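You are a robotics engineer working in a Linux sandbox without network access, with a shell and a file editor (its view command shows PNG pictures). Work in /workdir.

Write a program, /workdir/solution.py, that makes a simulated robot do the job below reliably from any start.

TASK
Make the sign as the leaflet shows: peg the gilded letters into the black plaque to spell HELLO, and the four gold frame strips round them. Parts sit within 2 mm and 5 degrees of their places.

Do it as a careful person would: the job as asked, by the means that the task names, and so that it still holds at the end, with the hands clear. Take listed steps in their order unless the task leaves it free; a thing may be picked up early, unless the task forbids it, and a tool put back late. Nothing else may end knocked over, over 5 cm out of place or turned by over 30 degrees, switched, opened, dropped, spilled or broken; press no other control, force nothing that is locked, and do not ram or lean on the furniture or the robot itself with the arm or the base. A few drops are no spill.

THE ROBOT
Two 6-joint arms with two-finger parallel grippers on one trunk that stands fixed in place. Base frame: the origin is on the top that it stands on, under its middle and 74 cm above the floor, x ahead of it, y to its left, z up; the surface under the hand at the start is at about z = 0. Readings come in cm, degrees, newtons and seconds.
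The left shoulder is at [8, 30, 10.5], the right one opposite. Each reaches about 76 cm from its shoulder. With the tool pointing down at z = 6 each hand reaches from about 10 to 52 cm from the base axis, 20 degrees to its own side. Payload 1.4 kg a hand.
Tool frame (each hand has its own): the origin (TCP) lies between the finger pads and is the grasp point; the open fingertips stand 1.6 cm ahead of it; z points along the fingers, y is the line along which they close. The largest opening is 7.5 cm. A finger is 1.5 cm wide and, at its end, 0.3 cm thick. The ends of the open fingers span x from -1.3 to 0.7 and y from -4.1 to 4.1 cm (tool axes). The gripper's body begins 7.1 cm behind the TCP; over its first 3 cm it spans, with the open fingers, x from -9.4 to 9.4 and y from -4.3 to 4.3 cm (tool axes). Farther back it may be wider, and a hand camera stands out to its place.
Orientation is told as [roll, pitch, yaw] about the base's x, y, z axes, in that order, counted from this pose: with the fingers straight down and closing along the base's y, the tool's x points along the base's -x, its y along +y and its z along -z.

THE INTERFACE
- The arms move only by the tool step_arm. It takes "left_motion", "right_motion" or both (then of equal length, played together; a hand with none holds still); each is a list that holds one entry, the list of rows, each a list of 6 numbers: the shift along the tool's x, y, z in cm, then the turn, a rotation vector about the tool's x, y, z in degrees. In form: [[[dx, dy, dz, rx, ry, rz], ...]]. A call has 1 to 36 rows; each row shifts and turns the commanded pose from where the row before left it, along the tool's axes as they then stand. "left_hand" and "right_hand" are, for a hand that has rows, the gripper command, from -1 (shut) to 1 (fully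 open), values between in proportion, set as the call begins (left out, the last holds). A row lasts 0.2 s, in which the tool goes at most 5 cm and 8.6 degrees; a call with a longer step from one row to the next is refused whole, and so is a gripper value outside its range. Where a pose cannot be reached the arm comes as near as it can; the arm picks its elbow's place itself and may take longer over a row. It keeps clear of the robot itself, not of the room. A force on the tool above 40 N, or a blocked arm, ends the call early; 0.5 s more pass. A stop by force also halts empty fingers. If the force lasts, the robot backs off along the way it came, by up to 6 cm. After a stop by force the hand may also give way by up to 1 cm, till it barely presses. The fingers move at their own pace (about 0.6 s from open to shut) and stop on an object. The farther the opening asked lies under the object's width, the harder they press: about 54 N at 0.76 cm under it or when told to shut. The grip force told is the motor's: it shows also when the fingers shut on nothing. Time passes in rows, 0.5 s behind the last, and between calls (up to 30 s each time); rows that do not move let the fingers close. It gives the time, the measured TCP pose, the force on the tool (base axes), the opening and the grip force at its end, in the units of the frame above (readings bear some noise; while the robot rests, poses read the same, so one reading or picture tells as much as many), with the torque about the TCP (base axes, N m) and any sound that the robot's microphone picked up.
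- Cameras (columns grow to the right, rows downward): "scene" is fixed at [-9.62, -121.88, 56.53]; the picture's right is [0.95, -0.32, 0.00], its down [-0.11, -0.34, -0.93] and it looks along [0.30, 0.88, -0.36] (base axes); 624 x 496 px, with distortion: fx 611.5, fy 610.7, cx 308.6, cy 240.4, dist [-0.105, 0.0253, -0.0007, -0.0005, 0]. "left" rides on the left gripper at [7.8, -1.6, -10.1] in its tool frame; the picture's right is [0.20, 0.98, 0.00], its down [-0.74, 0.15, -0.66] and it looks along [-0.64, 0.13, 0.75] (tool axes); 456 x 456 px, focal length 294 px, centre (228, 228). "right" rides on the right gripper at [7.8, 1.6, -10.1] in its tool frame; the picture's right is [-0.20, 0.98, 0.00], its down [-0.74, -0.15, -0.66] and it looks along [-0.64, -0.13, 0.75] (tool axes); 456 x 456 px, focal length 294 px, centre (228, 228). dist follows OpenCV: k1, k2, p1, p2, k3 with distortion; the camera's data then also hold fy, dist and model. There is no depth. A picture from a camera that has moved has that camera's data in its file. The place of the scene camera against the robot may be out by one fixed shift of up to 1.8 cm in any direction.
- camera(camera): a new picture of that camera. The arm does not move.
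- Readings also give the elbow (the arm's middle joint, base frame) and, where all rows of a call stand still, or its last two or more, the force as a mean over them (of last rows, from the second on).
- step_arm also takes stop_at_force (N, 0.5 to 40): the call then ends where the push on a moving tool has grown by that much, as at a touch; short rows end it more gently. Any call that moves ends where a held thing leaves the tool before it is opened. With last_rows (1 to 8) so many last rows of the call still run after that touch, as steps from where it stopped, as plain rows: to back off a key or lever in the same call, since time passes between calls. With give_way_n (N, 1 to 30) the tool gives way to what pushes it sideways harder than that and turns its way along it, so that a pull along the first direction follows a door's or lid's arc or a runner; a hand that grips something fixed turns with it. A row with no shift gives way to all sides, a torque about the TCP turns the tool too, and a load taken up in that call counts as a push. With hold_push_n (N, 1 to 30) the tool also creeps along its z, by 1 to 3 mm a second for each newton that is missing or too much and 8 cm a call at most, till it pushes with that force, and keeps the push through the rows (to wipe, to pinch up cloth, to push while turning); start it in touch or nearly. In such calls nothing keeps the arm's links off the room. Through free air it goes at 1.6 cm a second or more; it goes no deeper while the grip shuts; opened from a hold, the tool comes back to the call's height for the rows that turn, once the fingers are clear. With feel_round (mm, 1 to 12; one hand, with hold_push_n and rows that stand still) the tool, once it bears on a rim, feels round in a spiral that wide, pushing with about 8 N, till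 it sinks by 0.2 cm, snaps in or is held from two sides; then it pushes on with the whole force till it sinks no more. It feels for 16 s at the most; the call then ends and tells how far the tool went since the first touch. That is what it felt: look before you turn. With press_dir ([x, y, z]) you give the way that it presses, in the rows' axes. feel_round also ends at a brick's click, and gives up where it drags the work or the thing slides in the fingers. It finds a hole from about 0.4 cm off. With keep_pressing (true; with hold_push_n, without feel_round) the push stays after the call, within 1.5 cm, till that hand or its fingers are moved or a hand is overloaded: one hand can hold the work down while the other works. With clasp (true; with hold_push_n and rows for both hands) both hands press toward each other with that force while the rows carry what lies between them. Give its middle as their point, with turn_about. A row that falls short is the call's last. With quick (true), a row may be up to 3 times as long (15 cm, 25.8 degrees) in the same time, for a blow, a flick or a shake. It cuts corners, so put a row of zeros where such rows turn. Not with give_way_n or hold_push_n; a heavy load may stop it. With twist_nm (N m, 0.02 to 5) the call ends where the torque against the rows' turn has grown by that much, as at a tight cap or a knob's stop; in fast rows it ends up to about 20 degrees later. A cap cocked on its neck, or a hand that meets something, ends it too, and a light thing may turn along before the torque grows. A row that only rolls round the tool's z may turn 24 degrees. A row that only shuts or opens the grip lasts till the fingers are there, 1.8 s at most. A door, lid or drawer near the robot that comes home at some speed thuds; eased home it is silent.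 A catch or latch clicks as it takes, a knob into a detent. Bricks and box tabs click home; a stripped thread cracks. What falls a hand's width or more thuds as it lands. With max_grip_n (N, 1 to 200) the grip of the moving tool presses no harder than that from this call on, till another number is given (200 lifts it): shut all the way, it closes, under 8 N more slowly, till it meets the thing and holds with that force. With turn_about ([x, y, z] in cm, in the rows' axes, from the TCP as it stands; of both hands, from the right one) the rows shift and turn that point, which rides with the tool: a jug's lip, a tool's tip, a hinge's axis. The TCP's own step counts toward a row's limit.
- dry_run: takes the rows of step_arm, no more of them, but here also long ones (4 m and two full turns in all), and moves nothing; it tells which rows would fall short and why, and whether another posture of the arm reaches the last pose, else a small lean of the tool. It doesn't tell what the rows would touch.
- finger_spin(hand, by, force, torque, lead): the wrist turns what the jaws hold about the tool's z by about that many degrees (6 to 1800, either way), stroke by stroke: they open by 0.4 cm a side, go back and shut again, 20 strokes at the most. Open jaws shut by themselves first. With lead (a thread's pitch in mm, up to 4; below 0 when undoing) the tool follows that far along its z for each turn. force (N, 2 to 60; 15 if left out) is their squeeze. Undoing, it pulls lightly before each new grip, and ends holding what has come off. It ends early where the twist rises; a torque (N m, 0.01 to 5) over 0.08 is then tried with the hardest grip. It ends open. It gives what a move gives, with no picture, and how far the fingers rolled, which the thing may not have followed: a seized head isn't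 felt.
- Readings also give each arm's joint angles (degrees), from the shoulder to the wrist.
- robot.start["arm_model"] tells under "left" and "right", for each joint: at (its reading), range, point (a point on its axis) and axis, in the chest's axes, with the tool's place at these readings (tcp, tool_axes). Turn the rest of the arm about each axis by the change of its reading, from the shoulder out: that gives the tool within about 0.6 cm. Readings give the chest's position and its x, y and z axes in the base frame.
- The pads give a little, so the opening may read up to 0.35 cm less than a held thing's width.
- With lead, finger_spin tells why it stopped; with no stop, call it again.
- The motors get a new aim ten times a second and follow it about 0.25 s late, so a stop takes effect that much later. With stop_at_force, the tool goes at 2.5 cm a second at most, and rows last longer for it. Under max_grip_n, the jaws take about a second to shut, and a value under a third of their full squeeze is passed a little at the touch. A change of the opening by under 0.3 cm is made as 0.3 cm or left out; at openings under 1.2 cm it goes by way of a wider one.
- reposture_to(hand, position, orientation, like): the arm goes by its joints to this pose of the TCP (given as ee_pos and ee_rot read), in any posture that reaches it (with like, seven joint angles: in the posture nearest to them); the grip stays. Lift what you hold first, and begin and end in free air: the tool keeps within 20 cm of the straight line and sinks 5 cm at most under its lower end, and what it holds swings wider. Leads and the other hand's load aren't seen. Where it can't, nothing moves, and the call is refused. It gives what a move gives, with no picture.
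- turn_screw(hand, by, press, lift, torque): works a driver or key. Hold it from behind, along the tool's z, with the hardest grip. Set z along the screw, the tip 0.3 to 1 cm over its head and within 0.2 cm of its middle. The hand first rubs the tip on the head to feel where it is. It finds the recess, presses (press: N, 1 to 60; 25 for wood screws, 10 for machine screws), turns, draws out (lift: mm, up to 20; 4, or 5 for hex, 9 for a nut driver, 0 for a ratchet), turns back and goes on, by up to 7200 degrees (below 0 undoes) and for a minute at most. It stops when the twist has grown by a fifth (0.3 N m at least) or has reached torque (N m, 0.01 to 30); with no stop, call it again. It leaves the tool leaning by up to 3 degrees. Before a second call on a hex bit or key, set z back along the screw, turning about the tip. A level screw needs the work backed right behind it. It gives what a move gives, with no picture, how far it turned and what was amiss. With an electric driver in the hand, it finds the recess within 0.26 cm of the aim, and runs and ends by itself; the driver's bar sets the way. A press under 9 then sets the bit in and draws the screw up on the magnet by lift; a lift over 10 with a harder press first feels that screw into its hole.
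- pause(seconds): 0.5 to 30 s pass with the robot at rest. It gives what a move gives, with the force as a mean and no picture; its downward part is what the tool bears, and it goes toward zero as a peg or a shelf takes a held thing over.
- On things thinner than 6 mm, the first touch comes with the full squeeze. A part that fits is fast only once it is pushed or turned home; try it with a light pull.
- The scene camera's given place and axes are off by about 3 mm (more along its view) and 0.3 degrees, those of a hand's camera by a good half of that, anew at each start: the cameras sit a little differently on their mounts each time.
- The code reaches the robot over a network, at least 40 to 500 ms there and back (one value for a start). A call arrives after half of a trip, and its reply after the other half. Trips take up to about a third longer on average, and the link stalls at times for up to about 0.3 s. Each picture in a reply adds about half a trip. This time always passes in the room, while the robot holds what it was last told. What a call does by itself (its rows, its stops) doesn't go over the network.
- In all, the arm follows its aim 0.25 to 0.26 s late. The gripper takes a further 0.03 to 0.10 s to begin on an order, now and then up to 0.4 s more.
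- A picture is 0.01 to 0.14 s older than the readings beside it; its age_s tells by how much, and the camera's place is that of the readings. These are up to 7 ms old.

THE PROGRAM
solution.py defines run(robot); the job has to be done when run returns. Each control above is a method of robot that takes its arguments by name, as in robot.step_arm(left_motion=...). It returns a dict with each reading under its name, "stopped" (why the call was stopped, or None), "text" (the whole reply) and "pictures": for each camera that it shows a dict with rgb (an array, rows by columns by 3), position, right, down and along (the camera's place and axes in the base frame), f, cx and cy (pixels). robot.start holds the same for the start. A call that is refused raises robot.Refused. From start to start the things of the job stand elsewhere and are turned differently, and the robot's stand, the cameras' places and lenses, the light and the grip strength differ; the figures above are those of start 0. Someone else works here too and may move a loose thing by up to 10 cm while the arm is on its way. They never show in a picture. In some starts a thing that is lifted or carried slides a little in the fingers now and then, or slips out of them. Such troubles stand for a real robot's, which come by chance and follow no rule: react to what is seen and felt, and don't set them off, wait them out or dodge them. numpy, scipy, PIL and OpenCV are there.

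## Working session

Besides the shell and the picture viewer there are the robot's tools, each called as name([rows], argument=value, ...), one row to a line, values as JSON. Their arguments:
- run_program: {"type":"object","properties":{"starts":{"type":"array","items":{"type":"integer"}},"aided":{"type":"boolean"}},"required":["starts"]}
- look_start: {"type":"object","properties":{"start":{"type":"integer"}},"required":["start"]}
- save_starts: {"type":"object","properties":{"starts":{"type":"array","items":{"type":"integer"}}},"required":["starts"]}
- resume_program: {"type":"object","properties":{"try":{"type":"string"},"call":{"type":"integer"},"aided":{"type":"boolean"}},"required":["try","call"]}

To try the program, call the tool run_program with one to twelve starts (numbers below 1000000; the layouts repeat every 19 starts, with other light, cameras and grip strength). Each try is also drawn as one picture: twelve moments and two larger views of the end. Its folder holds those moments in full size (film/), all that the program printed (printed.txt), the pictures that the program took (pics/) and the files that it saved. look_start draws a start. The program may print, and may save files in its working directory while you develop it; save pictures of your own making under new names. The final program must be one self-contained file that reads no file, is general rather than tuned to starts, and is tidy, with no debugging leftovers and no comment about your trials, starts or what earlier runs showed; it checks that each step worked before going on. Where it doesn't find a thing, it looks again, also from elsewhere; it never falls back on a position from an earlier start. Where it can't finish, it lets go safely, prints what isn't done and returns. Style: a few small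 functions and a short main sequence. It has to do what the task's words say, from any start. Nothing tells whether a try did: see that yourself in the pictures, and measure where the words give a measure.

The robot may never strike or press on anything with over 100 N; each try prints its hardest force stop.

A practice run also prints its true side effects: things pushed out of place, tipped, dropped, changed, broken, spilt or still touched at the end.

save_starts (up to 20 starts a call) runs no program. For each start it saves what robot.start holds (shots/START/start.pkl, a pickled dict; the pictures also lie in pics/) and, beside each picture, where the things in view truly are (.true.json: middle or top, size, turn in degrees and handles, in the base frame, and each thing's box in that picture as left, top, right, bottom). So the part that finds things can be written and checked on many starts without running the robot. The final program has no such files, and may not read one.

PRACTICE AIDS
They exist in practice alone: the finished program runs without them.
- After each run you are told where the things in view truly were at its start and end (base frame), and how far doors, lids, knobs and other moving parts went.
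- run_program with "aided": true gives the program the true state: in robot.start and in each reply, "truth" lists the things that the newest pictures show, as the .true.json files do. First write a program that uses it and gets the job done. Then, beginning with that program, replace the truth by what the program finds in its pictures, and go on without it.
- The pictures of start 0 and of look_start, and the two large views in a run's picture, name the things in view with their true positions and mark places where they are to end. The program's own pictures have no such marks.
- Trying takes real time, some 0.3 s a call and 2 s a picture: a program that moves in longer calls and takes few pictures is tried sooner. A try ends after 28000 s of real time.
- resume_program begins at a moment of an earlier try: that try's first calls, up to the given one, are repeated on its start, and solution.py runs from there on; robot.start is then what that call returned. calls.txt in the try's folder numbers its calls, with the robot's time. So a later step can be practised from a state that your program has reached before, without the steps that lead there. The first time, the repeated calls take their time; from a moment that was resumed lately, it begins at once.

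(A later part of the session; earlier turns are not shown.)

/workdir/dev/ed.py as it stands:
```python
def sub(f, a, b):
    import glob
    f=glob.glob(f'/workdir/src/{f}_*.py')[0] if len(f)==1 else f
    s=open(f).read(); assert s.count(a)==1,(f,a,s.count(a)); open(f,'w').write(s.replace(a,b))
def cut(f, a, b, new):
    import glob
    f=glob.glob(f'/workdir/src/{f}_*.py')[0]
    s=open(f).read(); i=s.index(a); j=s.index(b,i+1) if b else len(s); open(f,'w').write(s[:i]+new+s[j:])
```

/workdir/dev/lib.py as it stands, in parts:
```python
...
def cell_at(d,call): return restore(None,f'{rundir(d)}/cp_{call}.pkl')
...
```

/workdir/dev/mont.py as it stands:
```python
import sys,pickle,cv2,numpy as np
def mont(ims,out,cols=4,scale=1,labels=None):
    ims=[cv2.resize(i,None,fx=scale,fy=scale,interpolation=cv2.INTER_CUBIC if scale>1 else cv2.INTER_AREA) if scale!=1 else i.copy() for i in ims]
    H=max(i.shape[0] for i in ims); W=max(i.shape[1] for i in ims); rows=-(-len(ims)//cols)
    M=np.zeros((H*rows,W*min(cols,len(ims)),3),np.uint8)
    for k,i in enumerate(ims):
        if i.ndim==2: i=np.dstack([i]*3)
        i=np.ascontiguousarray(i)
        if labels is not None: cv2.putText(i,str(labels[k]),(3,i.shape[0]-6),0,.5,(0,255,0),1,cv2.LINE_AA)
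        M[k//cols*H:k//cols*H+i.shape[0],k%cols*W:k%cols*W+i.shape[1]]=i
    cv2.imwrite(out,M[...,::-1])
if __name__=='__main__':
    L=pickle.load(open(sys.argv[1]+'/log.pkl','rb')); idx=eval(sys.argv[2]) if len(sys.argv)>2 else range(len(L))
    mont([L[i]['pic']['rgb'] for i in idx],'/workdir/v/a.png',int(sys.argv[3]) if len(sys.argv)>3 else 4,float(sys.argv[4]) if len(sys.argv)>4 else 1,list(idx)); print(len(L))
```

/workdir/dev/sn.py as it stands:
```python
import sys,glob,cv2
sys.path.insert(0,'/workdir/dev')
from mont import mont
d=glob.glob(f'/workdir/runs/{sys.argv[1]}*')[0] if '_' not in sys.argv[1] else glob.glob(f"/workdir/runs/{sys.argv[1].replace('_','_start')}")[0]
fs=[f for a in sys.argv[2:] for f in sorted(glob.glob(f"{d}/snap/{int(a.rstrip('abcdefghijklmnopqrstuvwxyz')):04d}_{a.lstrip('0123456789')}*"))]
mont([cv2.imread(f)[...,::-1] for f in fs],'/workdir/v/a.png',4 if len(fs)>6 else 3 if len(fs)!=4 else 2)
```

```bash
cd /workdir
for s in 0 1 5 12 13 18; do echo "--- $s"; grep -e inspect -e cpu -e 'checkpoint H' runs/016_start$s/log.txt | cut -c1-125 | head -17; done
```

```text
--- 0
[95 204] inspect L [ 46.42  34.74   0.83 -91.31  28.51  61.87] 35 [('H', 17), ('O', 13)] 0.5 0.92
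[101 217] inspect L [ 16.97  28.41   1.44 -26.02 178.01   0.39] 28 [('L', 2), ('O', 1)] 0.51 0.78
[107 229] inspect O [ 38.09  16.45   2.17   3.92   0.89 -22.08] 51 [('O', 43), ('E', 40)] 0.56 0.98
[113 242] inspect E [ 19.39  14.2    0.9   14.29 -14.    37.67] 57 [('E', 45), ('O', 40)] 0.6 0.93
[123 271] inspect long strip [40.82 -4.13  1.99 -1.17 -0.95 91.39] 100 [('lo', 95)] 0.73 0.8
[133 298] inspect long strip [45.43 -6.42  1.96 -0.64 -0.96 98.12] 67 [('lo', 62)] 0.72 0.74
[140 315] inspect short strip [ 37.68 -28.57   1.98  -0.15  -3.68  34.49] 47 [('sh', 38)] 0.69 0.8
[146 326] inspect H [ 26.8  -36.06   1.95   0.43   0.6    1.38] 65 [('H', 48), ('E', 44)] 0.73 0.94
[152 340] inspect short strip [  41.64  -43.76    1.34 -177.95   20.09    0.31] 33 [('sh', 24)] 0.65 0.62
[154 344] inspect short strip [  41.7   -43.73    1.34 -177.73   19.97    0.38] 45 [('sh', 31)] 0.62 0.65
[154 344] == checkpoint H
[440 806] cpu 58
--- 1
[103 220] inspect L [ 33.75  43.89   1.82  89.22 -54.02  88.87] 40 [('E', 20), ('O', 18)] 0.58 0.95
[109 232] inspect E [ 43.8   43.76   0.78   9.15 -13.54  -0.17] 65 [('E', 52), ('L', 40)] 0.67 0.98
[115 243] inspect L [ 23.21  40.44   1.45   1.58  23.63 167.15] 42 [('L', 18), ('O', 16)] 0.62 0.96
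[121 255] inspect O [23.5  28.04  1.99  0.23  0.2   5.07] 62 [('O', 51), ('H', 44)] 0.72 0.98
[131 282] inspect long strip [ 44.1    5.06   1.92  -0.35   0.35 -89.7 ] 94 [('lo', 90)] 0.66 0.86
[141 303] inspect long strip [39.29  5.04  1.91 -1.46 -1.53 90.12] 71 [('lo', 66)] 0.73 0.79
[148 319] inspect short strip [ 34.96 -14.15   1.91   0.77   2.44   6.46] 35 [('sh', 28)] 0.51 0.75
[154 328] inspect short strip [  33.52  -21.14    1.92    2.95    1.31 -175.48] 38 [('sh', 31)] 0.51 0.78
[160 341] inspect H [ 40.85 -31.14   1.28  25.48  -5.91  21.78] 43 [('H', 33), ('E', 29)] 0.59 0.8
[160 341] == checkpoint H
[502 876] inspect L [ 28.39   0.24   0.62 -90.56 -39.36  35.66] -10 [('L', -11), ('O', -13)] 0.01 0.0
[509 892] inspect L [ 23.71  -4.18   4.67 151.62  -6.12  96.14] -2 [('L', -7), ('E', -7)] 0.08 0.0
[515 906] inspect O [ 28.33  -4.77   2.36 -75.89   2.48 -58.18] -6 [('L', -8), ('L', -8)] 0.05 0.39
[517 910] inspect L [ 26.82  -4.58   1.41 -29.77 125.85  88.02] -11 [('H', -11), ('E', -11)] 0.05 0.16
[523 921] inspect short strip [ 27.07 -12.55   1.67 -87.64   0.16   0.04] 43 [('sh', 39)] 0.57 0.76
[529 933] inspect short strip [  33.4   -20.97    1.96    3.61    2.27 -175.29] 41 [('sh', 34)] 0.58 0.81
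[546 967] inspect E [ 23.66  -3.52   1.97  84.61   5.02 147.75] -5 [('O', -5), ('L', -6)] 0.22 0.58
--- 5
[102 240] inspect L [ 44.69  44.25   1.16  20.     0.05 116.94] 37 [('L', 20), ('O', 9)] 0.51 0.98
[108 253] inspect L [ 27.54  43.07   1.57  24.07  25.05 140.55] 37 [('L', 15), ('O', 9)] 0.48 0.98
[114 268] inspect E [  46.1    34.42    2.16  -15.63  -16.07 -153.61] 56 [('E', 44), ('H', 39)] 0.56 0.96
[121 288] inspect O [24.03 25.89  2.05  0.24 -0.19  6.33] 57 [('O', 42), ('E', 41)] 0.59 0.97
[131 317] inspect long strip [ 45.03   4.86   2.03   1.    -0.51 -89.72] 78 [('lo', 73)] 0.71 0.8
[141 348] inspect long strip [40.18  4.91  2.05 -0.63 -0.64 90.14] 98 [('lo', 92)] 0.73 0.82
[148 367] inspect H [ 19.4  -16.72   0.82  -0.54   0.37  21.99] 62 [('H', 49), ('O', 42)] 0.64 0.95
[154 380] inspect short strip [ 45.53 -27.47   2.02   0.27  -0.36  24.65] 40 [('sh', 31)] 0.62 0.73
[160 393] inspect short strip [ 36.29 -28.08   1.71 -68.46 -70.19  71.22] 45 [('sh', 37)] 0.59 0.79
[160 393] == checkpoint H
[441 942] inspect long strip [24.36  4.8   2.72 -1.35  1.25 88.98] 75 [('lo', 71)] 0.76 0.84
[545 1134] cpu 89
--- 12
[103 220] inspect L [ 24.27  42.94   2.   -24.93 -87.27 -24.8 ] 37 [('O', 20), ('O', 13)] 0.58 0.95
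[109 232] inspect E [  21.08   25.51    1.47    9.84  -15.49 -118.74] 62 [('E', 49), ('L', 42)] 0.62 0.97
[115 245] inspect O [29.04 24.32  2.28  0.16  0.16 90.12] 55 [('O', 47), ('E', 39)] 0.61 0.98
[121 258] inspect L [ 16.31  13.21   1.93  20.11 -88.27  20.06] 35 [('H', 10), ('H', 6)] 0.61 0.81
[131 283] inspect long strip [ 44.26   0.41   1.75   0.15   1.16 -88.98] 86 [('lo', 82)] 0.7 0.87
[141 303] inspect long strip [ 40.66   0.23   1.48  64.1  -62.54 -72.65] 117 [('lo', 116)] 0.72 0.91
[147 322] inspect long strip [39.31  0.27  1.88 -0.49 -0.37 90.28] 152 [('lo', 145)] 0.67 0.87
[154 340] inspect short strip [ 38.99 -30.     1.57 -74.56  61.52 -61.14] 52 [('sh', 44)] 0.64 0.84
[160 351] inspect H [ 30.73 -31.18   1.94   0.06   0.3   22.44] 64 [('H', 45), ('E', 44)] 0.68 0.96
[166 363] inspect short strip [ 46.48 -35.08   1.53  75.66  54.33  55.52] 46 [('sh', 39)] 0.64 0.77
[166 363] == checkpoint H
[186 392] inspect H [  32.65  -28.52    1.92   19.81   14.92 -169.47] 59 [('H', 49), ('E', 42)] 0.68 0.92
[192 403] inspect short strip [ 39.03 -30.06   1.57 -73.32  60.73 -61.05] 44 [('sh', 38)] 0.55 0.76
[192 403] == checkpoint H
[521 987] cpu 103
--- 13
[113 252] inspect L [ 39.66  51.95   2.   -26.48 -87.04 -26.84] 40 [('H', 19), ('O', 17)] 0.68 0.95
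[119 265] inspect E [ 27.    47.78   1.41  -7.6  -35.95 -40.57] 65 [('E', 54), ('H', 45)] 0.71 0.95
[125 281] inspect O [19.47 41.84  0.96  0.46 -0.25 15.22] 66 [('O', 54), ('H', 48)] 0.75 0.95
[131 294] inspect L [ 51.07  39.85   1.    10.9  -14.1    9.2 ] 43 [('O', 13), ('E', 12)] 0.75 0.92
[141 321] inspect long strip [39.59  9.53  2.02 -0.79 -0.88 89.71] 88 [('lo', 83)] 0.75 0.8
[151 351] inspect long strip [  50.11    8.46    1.17 -123.28  131.07   -0.55] 85 [('lo', 80)] 0.71 0.76
[158 370] inspect short strip [ 43.84 -18.08   2.03  -1.66   0.77 -61.04] 42 [('sh', 34)] 0.67 0.74
[164 383] inspect short strip [ 26.85 -23.82   1.95   0.42  -0.19 128.64] 40 [('sh', 32)] 0.68 0.71
[170 397] inspect H [ 36.8  -24.32   1.91  -0.15   0.65   9.86] 62 [('H', 45), ('O', 41)] 0.68 0.94
[170 397] == checkpoint H
[393 866] inspect long strip [ 34.01   9.59   2.33  -0.94   1.07 -90.46] 100 [('lo', 95)] 0.79 0.83
[460 1001] inspect long strip [ 34.14   9.52   2.21  -0.55   0.78 -90.23] 90 [('lo', 89)] 0.69 0.84
[466 1020] inspect long strip [ 34.15   9.63   2.12  -0.3    0.66 -90.34] 145 [('lo', 135)] 0.72 0.85
[534 1164] cpu 67
--- 18
[107 246] inspect L [ 59.34  55.68   1.05 -61.32   5.93 -59.86] -17 [('L', -19), ('O', -22)] 0.12 0.29
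[113 260] inspect O [ 38.38  25.18   1.72   0.08  28.8  152.6 ] 54 [('O', 42), ('E', 41)] 0.55 0.97
[119 275] inspect L [  11.86   25.61    1.5     2.82 -179.74   -0.71] 30 [('O', 1), ('O', 0)] 0.48 0.91
[125 290] inspect E [44.37 15.75  1.28 26.7  -2.95 34.6 ] 51 [('E', 39), ('H', 38)] 0.51 0.97
[131 306] inspect L [ 12.34  14.95   0.86  19.51  -0.26 109.9 ] 36 [('L', 15), ('O', 4)] 0.53 0.96
[141 331] inspect long strip [ 35.74 -10.18   1.74   0.35   0.36  86.19] 81 [('lo', 78)] 0.77 0.83
[151 355] inspect long strip [ 39.46 -10.18   1.72  -1.48   2.01 -89.7 ] 95 [('lo', 89)] 0.68 0.86
[158 373] inspect short strip [  42.3   -34.43    1.34  -21.46    1.6  -170.63] 43 [('sh', 36)] 0.68 0.74
[164 383] inspect short strip [ 26.2  -44.54   1.98   0.55  -0.15 -10.79] 49 [('sh', 42)] 0.7 0.82
[170 397] inspect H [ 36.44 -46.29   1.54  16.75  -6.56 -25.79] 62 [('H', 51), ('E', 43)] 0.78 0.94
[170 397] == checkpoint H
[297 651] inspect L [ 11.89  25.65   1.5   -2.88 179.91   1.83] 28 [('L', 1), ('O', -1)] 0.44 0.91
[305 671] inspect L [  11.9    25.65    1.49    3.02 -179.86   -1.03] 31 [('L', 6), ('O', 3)] 0.47 0.94
[305 671] cpu 69
```

```bash
cd /workdir && wc -l src/*.py && ls dev runs | head -80
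```

```text
  112 src/a_geometry.py
  185 src/b_shapes.py
  108 src/c_arm.py
  216 src/d_vision.py
  133 src/e_robot.py
  140 src/f_room.py
  118 src/g_calibration.py
  189 src/h_survey.py
  125 src/i_plan.py
  244 src/j_handle.py
   89 src/k_main.py
 1659 total
dev:
build.sh
e1.py
e2.py
e3.py
ed.py
ex.py
fake.py
hook.py
kin.py
lay.py
lib.py
mont.py
res3.py
sn.py
t1.py
t10.py
t11.py
t12.py
t13.py
t14.py
t15.py
t16.py
t17.py
t18.py
t19.py
t2.py
t20.py
t21.py
t22.py
t23.py
t24.py
t25.py
t26.py
t27.py
t28.py
t29.py
t3.py
t30.py
t31.py
t32.py
t33.py
t4.py
t5.py
t6.py
t7.py
t8.py
t9.py
x1.py
x2.py
x3.py
x4.py

runs:
002_start3
003_start3
005_start3
006_start3
007_start12
007_start16
007_start9
008_start3
009_start3
010_start3
011_start3
012_start0
012_start13
012_start15
013_start3
014_start3
015_start3
016_start0
016_start1
016_start12
016_start13
016_start18
016_start5
```

```bash
cd /workdir && cat src/a_*.py src/b_*.py src/c_*.py
```

```text
"""Peg the letters of HELLO and the four frame strips into the black plaque.

Both arms are first calibrated on the plaque's holes. Each loose part is then measured by fitting its
model to hand-camera pictures, picked up, passed from hand to hand where it lies the wrong way up or
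out of reach of its place, pegged in and checked. Lengths are in cm and angles in degrees.
"""
import collections
import contextlib
import copy
import functools
import itertools

import cv2
import numpy as np
from scipy.optimize import least_squares
from scipy.spatial.transform import Rotation

# ---------------------------------------------------------------------------------------- geometry

X, Y, Z = np.eye(3)
norm = np.linalg.norm
RANDOM = np.random.default_rng(0)


class Setback(Exception):
    """A step did not work, so the part has to be looked at afresh."""


def rot(vector):
    vector = np.array(vector, float)
    return Rotation.from_rotvec(vector.reshape(-1, 3), degrees=True).as_matrix().reshape(vector.shape + (3,))


def rotvec(T):
    R = np.asarray(T)[..., :3, :3]
    return Rotation.from_matrix(R.reshape(-1, 3, 3)).as_rotvec(degrees=True).reshape(R.shape[:-1])


def pose(R=np.eye(3), p=(0, 0, 0)):
    T = np.zeros(np.broadcast_shapes(np.shape(R)[:-2], np.shape(p)[:-1]) + (4, 4))
    T[..., :3, :3], T[..., :3, 3], T[..., 3, 3] = R, p, 1
    return T


def shift(p):
    return pose(p=p)


def over(T, height):
    return shift(height * Z) @ T


def twist(x):
    """The pose made of a shift x[:3] and a rotation vector x[3:]."""
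    x = np.asarray(x, float)
    return pose(rot(x[..., 3:]), x[..., :3])


def untwist(T):
    return np.concatenate([T[..., :3, 3], rotvec(T)], -1)


def inv(T):
    R = np.swapaxes(T[..., :3, :3], -1, -2)
    return pose(R, -(R @ T[..., :3, 3:])[..., 0])


def apply(T, points):
    return np.asarray(points, float) @ np.swapaxes(T[..., :3, :3], -1, -2) + T[..., None, :3, 3]


def at(T, point):
    return T[..., :3, :3] @ np.asarray(point, float) + T[..., :3, 3]


def unit(v):
    return v / np.maximum(norm(v, axis=-1, keepdims=True), 1e-9)


def angle(a, b):
    return np.degrees(np.arccos(np.clip((unit(a) * unit(b)).sum(-1), -1, 1)))


def grid(*axes):
    return np.stack(np.meshgrid(*axes, indexing="ij"), -1).reshape(-1, len(axes)).astype(float)


def span(low, high, step):
    return np.linspace(low, high, int(np.ceil((high - low) / step - 1e-6)) + 1)


def box_distance(points, low, high):
    outside = np.maximum(np.asarray(low, points.dtype) - points, points - np.asarray(high, points.dtype))
    x, y, z = np.moveaxis(np.maximum(outside, 0), -1, 0)
    deepest = np.maximum(np.maximum(outside[..., 0], outside[..., 1]), outside[..., 2])
    return np.sqrt(x * x + y * y + z * z) + np.minimum(deepest, 0)


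def box_points(low, high, step):
    points = grid(*[span(a, b, step) for a, b in zip(low, high)])
    return points[box_distance(points, low, high) > -1e-6]


def orientations(step):
    """Rotations spread evenly, about `step` degrees apart."""
    count = int(41253 / step ** 2)
    k = np.arange(count) + 0.5
    turns = [(a, b, c) for a, b in zip(137.508 * k, np.degrees(np.arccos(1 - 2 * k / count)))
             for c in np.arange(0, 360, step)]
    return Rotation.from_euler("ZYZ", turns, degrees=True).as_matrix()


# ------------------------------------------------------------------------------------------- parts
# A part's frame lies in its underside, x along the word and z up; the plaque's lies in its top.

THICK, PEG_LENGTH, PEG_RADIUS, HOLE_RADIUS = 1.4, 0.8, 0.28, 0.33
LETTER_PEGS = [(-1.25, 1.95), (1.25, -1.95)]
HALF_TURN = pose(rot(180 * Z))


def rectangle(x0, y0, x1, y1):
    return [(x0, y0), (x1, y0), (x1, y1), (x0, y1)]


def arc(centre, radius, start, stop, count):
    turns = np.radians(np.linspace(start, stop, count))
    return [(centre[0] + radius * np.cos(t), centre[1] + radius * np.sin(t)) for t in turns]


def circle(centre, radius):
    return arc(centre, radius, 0, 330, 12)


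def prism_edges(loop, low, high, step):
    """Samples along the edges of an extruded outline: point, tangent, left and right face normal."""
    loop = np.c_[loop, np.zeros(len(loop))]
    sides = np.roll(loop, -1, 0) - loop
    normals = np.cross(unit(sides), Z)
    rows = []
    for corner, side, normal, before in zip(loop, sides, normals, np.roll(normals, 1, 0)):
        rise = (high - low) * Z
        for start, along, left, right in ((corner + high * Z, side, Z, normal), (corner + low * Z, side, normal, -Z),
                                          (corner + low * Z, rise, before, normal)):
            count = max(1, round(norm(along) / step))
            rows += [(start + along * (k + 0.5) / count, unit(along), left, right) for k in range(count)]
    return np.array(rows)


class Prism:
    """A convex outline extruded along z."""

    def __init__(self, outline, low, high):
        flat = np.c_[outline, np.zeros(len(outline))]
        normals = np.cross(unit(np.roll(flat, -1, 0) - flat), Z)
        self.corners = np.vstack([flat + low * Z, flat + high * Z])
        self.normals = np.vstack([normals, Z, -Z])
        self.offsets = np.r_[(normals * flat).sum(1), high, -low]

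    def moved(self, T):
        other = copy.copy(self)
        other.corners, other.normals = apply(T, self.corners), self.normals @ T[:3, :3].T
        other.offsets = self.offsets + other.normals @ T[:3, 3]
        return other

    def distance(self, points):
        return (points @ self.normals.T - self.offsets).max(-1)

    def hides(self, points, eye):
        """Whether the prism stands between each point and the eye."""
        gap = self.offsets - 0.01 - points @ self.normals.T
        rate = (eye - points) @ self.normals.T
        reach = gap / np.where(np.abs(rate) < 1e-9, 1e-9, rate)
        return np.where(rate < 0, reach, 0).max(1) < np.where(rate < 0, 1, reach).min(1)


class Shape:
    """A flat part: its outlines, the same cut into convex pieces, its pegs and where to pinch it.

    A pinch is (x, y, closing axis, width); the first `firm` of them are good for pegging the part in.
    """

    def __init__(self, colour, loops, pieces, pegs, pinches=(), firm=0, symmetric=False, heights=(0, THICK)):
        self.colour, self.pinches, self.firm = colour, pinches, firm
        self.twins = [pose(), HALF_TURN] if symmetric else [pose()]
        self.pegs = np.array([(x, y, -PEG_LENGTH) for x, y in pegs])
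        self.body = [Prism(piece, *heights) for piece in pieces]
        self.dowels = [Prism(circle(peg, PEG_RADIUS), -PEG_LENGTH, 0) for peg in pegs]
        self.corners = np.vstack([prism.corners for prism in self.body + self.dowels])
        self.length = np.ptp(self.corners, axis=0).max()
        self.middle = np.mean(heights) * Z
        self.edges = np.vstack([prism_edges(loop, *heights, 0.25 if self.length < 20 else 0.4) for loop in loops]
                               + [prism_edges(circle(peg, PEG_RADIUS), -PEG_LENGTH, 0, 0.25) for peg in pegs])
        self.patches, self.areas = self.surface(loops, *heights)
        self.skin = np.vstack([self.edges[::2, 0], self.corners[::2]])

    def distance(self, points):
        return np.min([prism.distance(points) for prism in self.body + self.dowels], 0)

    def surface(self, loops, low, high):
        """Small patches that make up the body's faces: their middles, and their normals times their areas."""
        cells = grid(*[span(a + 0.28, b - 0.28, 0.65) for a, b in zip(self.corners.min(0), self.corners.max(0))][:2])
        cells = np.c_[cells, np.full(len(cells), (low + high) / 2)]
        cells = cells[self.distance(cells) < 0] * (1, 1, 0)
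        area = sum(cv2.contourArea(np.float32(loop), True) for loop in loops) / len(cells)
        rows = [(cell + z * Z, area * way * Z) for cell in cells for z, way in ((low, -1), (high, 1))]
        for loop in loops:
            for a, b in zip(np.c_[loop, np.zeros(len(loop))], np.roll(np.c_[loop, np.zeros(len(loop))], -1, 0)):
                count = int(norm(b - a) / 0.7) + 1
                rows += [(a + (b - a) * (k + 0.5) / count + (low + part * (high - low)) * Z,
                          np.cross(b - a, Z) * (high - low) / 2 / count) for k in range(count) for part in (0.25, 0.75)]
        return np.moveaxis(np.float32(rows), 1, 0)


def letter_h():
    half = [(-1.8, -2.5), (-0.7, -2.5), (-0.7, -0.55), (0.7, -0.55), (0.7, -2.5), (1.8, -2.5)]
    pieces = [rectangle(-1.8, -2.5, -0.7, 2.5), rectangle(0.7, -2.5, 1.8, 2.5), rectangle(-1, -0.55, 1, 0.55)]
    pinches = [(0, 0, X, 3.6), (-1.25, 0, Y, 5), (1.25, 0, Y, 5), (0, 1.7, X, 3.6), (0, -1.7, X, 3.6),
               (1.25, 1.7, Z, THICK), (-1.25, -1.7, Z, THICK), (1.25, 0, Z, THICK), (-1.25, 0, Z, THICK)]
    return Shape("magenta", [half + [(-x, -y) for x, y in half]], pieces, LETTER_PEGS, pinches, 3, True)


def letter_e():
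    half = [(-1.8, -2.5), (1.8, -2.5), (1.8, -1.4), (-0.7, -1.4), (-0.7, -0.55), (1.2, -0.55)]
    pieces = [rectangle(-1.8, -2.5, -0.7, 2.5), rectangle(-1.8, -2.5, 1.8, -1.4), rectangle(-1.8, 1.4, 1.8, 2.5),
              rectangle(-1.8, -0.55, 1.2, 0.55)]
    pinches = [(0, 0, Y, 5), (-1.1, 0, Y, 5), (1.1, 0, Y, 5), (0, 1.95, X, 3.6), (0, -1.95, X, 3.6),
               (1.1, 1.95, Z, THICK), (-1.25, -1.8, Z, THICK), (-1.25, 0, Z, THICK)]
    return Shape("magenta", [half + [(x, -y) for x, y in half[::-1]]], pieces, LETTER_PEGS, pinches, 3)


def letter_l():
    loop = [(-1.8, -2.5), (1.8, -2.5), (1.8, -1.4), (-0.7, -1.4), (-0.7, 2.5), (-1.8, 2.5)]
    pieces = [rectangle(-1.8, -2.5, -0.7, 2.5), rectangle(-1.8, -2.5, 1.8, -1.4)]
    pinches = [(-1.25, 0.5, X, 1.1), (-1.25, 0, Y, 5), (-1.25, 1.7, X, 1.1), (1.1, -1.95, Y, 1.1),
               (0, -1.95, X, 3.6), (-1.25, -1.8, Z, THICK), (-1.25, 0, Z, THICK)]
    return Shape("magenta", [loop], pieces, LETTER_PEGS, pinches, 2)


def letter_o():
    half = arc((1, 1.7), 0.8, 0, 90, 5) + arc((-1, 1.7), 0.8, 90, 180, 5)
    cap = half + [(-1.8, 1.4), (1.8, 1.4)]
    pieces = [cap, [(-x, -y) for x, y in cap], rectangle(-1.8, -1.7, -0.7, 1.7), rectangle(0.7, -1.7, 1.8, 1.7)]
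    loops = [half + [(-x, -y) for x, y in half], rectangle(-0.7, -1.4, 0.7, 1.4)[::-1]]
    pinches = [(0, 0, Y, 5), (0, 0, X, 3.6), (0, 1.2, X, 3.6), (0, -1.2, X, 3.6),
               (0.4, 1.95, Z, THICK), (-0.4, -1.95, Z, THICK), (1.25, 0, Z, THICK), (-1.25, 0, Z, THICK)]
    return Shape("magenta", loops, pieces, LETTER_PEGS, pinches, 2, True)


def strip(half, peg, firm, other):
    """A mitred strip with its long side toward +y; it is pinched at the `firm` and `other` places.

    Its edges are rounded, so it looks a shade slimmer than it is.
    """
    loop = [(1.21 - half, -0.58), (half - 1.21, -0.58), (half - 0.05, 0.58), (0.05 - half, 0.58)]
    pinches = [(x, 0, Y, 1.2) for x in firm + other]
    pinches += [(x, 0, Z, THICK) for x in firm + other if abs(abs(x) - peg) > 1.3]
    return Shape("gold", [loop], [loop], [(-peg, 0), (peg, 0)], pinches, len(firm), heights=(0.02, THICK - 0.02))


SHAPES = {"H": letter_h(), "E": letter_e(), "L": letter_l(), "O": letter_o(),
          "long strip": strip(14.95, 12, [0], [-3.5, 3.5, -7, 7]),
          "short strip": strip(5.55, 2.2, [0], [-2, 2, -3.7, 3.7])}
SEATS = [(name, shift((4.8 * (k - 2), 0, 0))) for k, name in enumerate("HELLO")]
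SEATS += [(name, pose(rot(turn * Z)) @ shift(out * Y))
          for name, out, turns in (("long strip", 5, (0, 180)), ("short strip", 14.4, (90, 270))) for turn in turns]
HOLES = np.vstack([apply(seat, SHAPES[name].pegs) * (1, 1, 0) for name, seat in SEATS])
PLAQUE = Shape("black", [rectangle(-15, -5.6, 15, 5.6)], [rectangle(-15, -5.6, 15, 5.6)], [], heights=(-1.3, 0))
PLAQUE_TOP = 2.4


class Part:
    """A letter or strip: its pose, its pose in the tool's frame while held, and its seat once pegged in."""

    def __init__(self, name, T):
        self.name, self.shape, self.pose = name, SHAPES[name], T
        self.in_hand = self.width = self.seat = None

    def hulls(self):
        return [apply(self.pose, prism.corners) for prism in self.shape.body + self.shape.dowels]

    def distance(self, points):
        return self.shape.distance(apply(inv(self.pose), points))


def sign_shape(parts):
    """The plaque with the rims of its holes and the parts that are pegged into it, as one shape."""
    sign = copy.copy(PLAQUE)
    rims = np.vstack([prism_edges(circle(hole, HOLE_RADIUS)[::-1], -1, 0, 9)[::3] for hole in HOLES])
    edges = [PLAQUE.edges, rims]
    for part in parts:
        if part.seat is not None:
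            edges.append(part.shape.edges @ part.seat[:3, :3].T + np.outer([1, 0, 0, 0], part.seat[:3, 3]))
            sign.body = sign.body + [prism.moved(part.seat) for prism in part.shape.body]
    sign.edges = np.vstack(edges)
    return sign


# -------------------------------------------------------------------------------------------- arms
# Joints: base yaw, shoulder, elbow, wrist pitch, wrist yaw and roll. A side is 1 (left) or -1 (right).

LINKS = [((0, 0, 0), Z), ((2, 0, 10.5), Y), ((0, 0, 26.4), Y), ((-6, 0, 24.5), Y), ((0, 0, 7.4), X), ((0, 0, 0), Z)]
TCP = np.array([4.4, 0, 16.62])
LIMITS = np.array([[-125, 125], [-70, 110], [22, 170], [-88, 88], [-80, 80], [-118, 118]], float)
WEIGHTS = [(1, (0, 0, 13), 14), (2, (-4, 0, 13), 10), (3, (0, 0, 5), 4.5), (4, (0, 0, 3), 4), (5, (0, 0, 7), 6)]
FINGERS_DOWN = np.diag([-1.0, 1, -1])
OPEN = 7.5
# Sections of a finger along the tool's z: z, back x, front x and thickness.
FINGER = np.array([(-7, -9.4, 1, 3.2), (-5, -6, 1, 2.8), (-3, -3.3, 0.9, 1.6), (-1, -1.7, 0.75, 0.8),
                   (0, -1.1, 0.7, 0.55), (1.5, -0.55, 0.6, 0.3)])
FINGERTIP = np.array([0.67, 0.16, 1.47])


def link_frames(side, q):
    """The frames of the six links and of the tool."""
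    q = np.asarray(q, float)
    frames = [shift((6, 30 * side, 0))]
    for k, (origin, axis) in enumerate(LINKS):
        frames.append(frames[-1] @ pose(rot(q[..., k, None] * axis), origin))
    return frames[1:] + [frames[-1] @ shift(TCP)]


def solve_joints(side, T):
    """The elbow-up joint angles for tool poses; out of reach they break the elbow's limit."""
    R = T[..., :3, :3]
    x, y, z = np.moveaxis(at(T, -TCP) - (6, 30 * side, 10.5), -1, 0)
    yaw = np.arctan2(y, x)
    c, s = np.cos(yaw), np.sin(yaw)
    swing = np.arcsin(np.clip(s * R[..., 0, 2] - c * R[..., 1, 2], -1, 1))
    pitch = (np.arctan2(c * R[..., 0, 2] + s * R[..., 1, 2], R[..., 2, 2]) + 1) % (2 * np.pi) - 1
    out, up = np.hypot(x, y) - 2 - 7.4 * np.sin(pitch), z - 7.4 * np.cos(pitch)
    upper, fore = 26.4, np.hypot(6, 24.5)
    bend = np.arccos(np.clip((out ** 2 + up ** 2 - upper ** 2 - fore ** 2) / (2 * upper * fore), -1, 1))
    shoulder = np.arctan2(out, up) - np.arctan2(fore * np.sin(bend), upper + fore * np.cos(bend))
    elbow = bend + np.arctan2(6, 24.5)
    across = np.stack([c * np.cos(pitch), s * np.cos(pitch), -np.sin(pitch)], -1)
    roll = np.arctan2(-(across * R[..., 1]).sum(-1), (across * R[..., 0]).sum(-1))
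    return np.degrees(np.stack([yaw, shoulder, elbow, pitch - shoulder - elbow, swing, roll], -1))


def joint_margin(q):
    return np.minimum(q - LIMITS[:, 0], LIMITS[:, 1] - q).min(-1)


def joint_loads(q):
    """Roughly the torque that the arm's weight puts on each joint, in N m."""
    frames = link_frames(1, q)
    return np.stack([sum(np.cross(at(frames[k], centre) - frames[j][..., :3, 3], -weight * Z / 100)
                         * (frames[j][..., :3, :3] @ axis) for k, centre, weight in WEIGHTS if k >= j).sum(-1)
                     for j, (_, axis) in enumerate(LINKS)], -1)


def hand_boxes(side):
    """The rail, the wrist, the camera's stalk and the camera, in the tool's frame."""
    y = -1.8 * side
    return [((-9.6, -5.2, -10.5), (1, 5.2, -6.8)), ((-9.4, -3.2, -21), (-1.2, 3.2, -10)),
            ((-2, y - 0.8, -12.6), (8, y + 1.6, -10.4)), ((6.8, y - 1.8, -13.4), (11, y + 1.8, -9.4))]


def finger_section(z):
    return [np.interp(z, FINGER[:, 0], column) for column in FINGER.T[1:]]


def finger_points(width, coarse=1):
    rows = []
    for z in (1.5, 1, 0.5, 0, -0.6, -1.3, -2, -3, -4, -5, -6, -7)[::coarse]:
        back, front, thick = finger_section(z)
        rows += [(x, sign * (width / 2 + t), z) for x in span(back, front, coarse * max(0.6, -z / 2))
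                 for t in (0, thick) for sign in (-1, 1)]
    return np.array(rows)


def finger_hulls(width):
    """The corners of the fingers' convex pieces, the two tips last."""
    return np.array([[(x, sign * (width / 2 + t), z) for z, back, front, thick in FINGER[k:k + 2]
                      for x in (back, front) for t in (0, thick)] for k in range(len(FINGER) - 1) for sign in (-1, 1)])


@functools.cache
def hand_points(side, width, coarse=1):
    boxes = [box_points(*box, 2.5 + coarse) for box in hand_boxes(side)]
    return np.vstack([finger_points(width, coarse)] + boxes)


def finger_distance(points, width):
    x, y, z = np.moveaxis(points, -1, 0)
    back, front, thick = finger_section(z)
    out = np.abs(y) - width / 2
    gaps = np.array([np.maximum(0.8 * (back - x), x - front), np.maximum(-out, 0.9 * (out - thick)),
                     np.maximum(z - 1.5, -7 - z)])
    return norm(np.maximum(gaps, 0), axis=0) + np.minimum(gaps.max(0), 0)


def body_distance(points, side):
    return np.min([box_distance(points, *box) for box in hand_boxes(side)], 0)


def arm_balls(side, q):
    """Balls round the links behind the hand: their centres, and their radii."""
    frames = link_frames(side, q)
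    balls = [(0, (0, 0, 3), 5.5), (1, (0, 0, 0), 5.5), (1, (0, 0, 7), 4), (1, (0, 0, 13), 4), (1, (0, 0, 19), 4),
             (2, (0, 0, 0), 5.5), (2, (-5, 0, 5), 4.5), (2, (-6, 0, 11), 3.5), (2, (-6, 0, 17), 3.5),
             (3, (0, 0, 0), 4.5), (3, (-6.5, 0, 6.5), 4.6), (4, (0, 0, 0), 4)]
    return np.stack([at(frames[k], centre) for k, centre, _ in balls], -2), np.array([r for _, _, r in balls])
```

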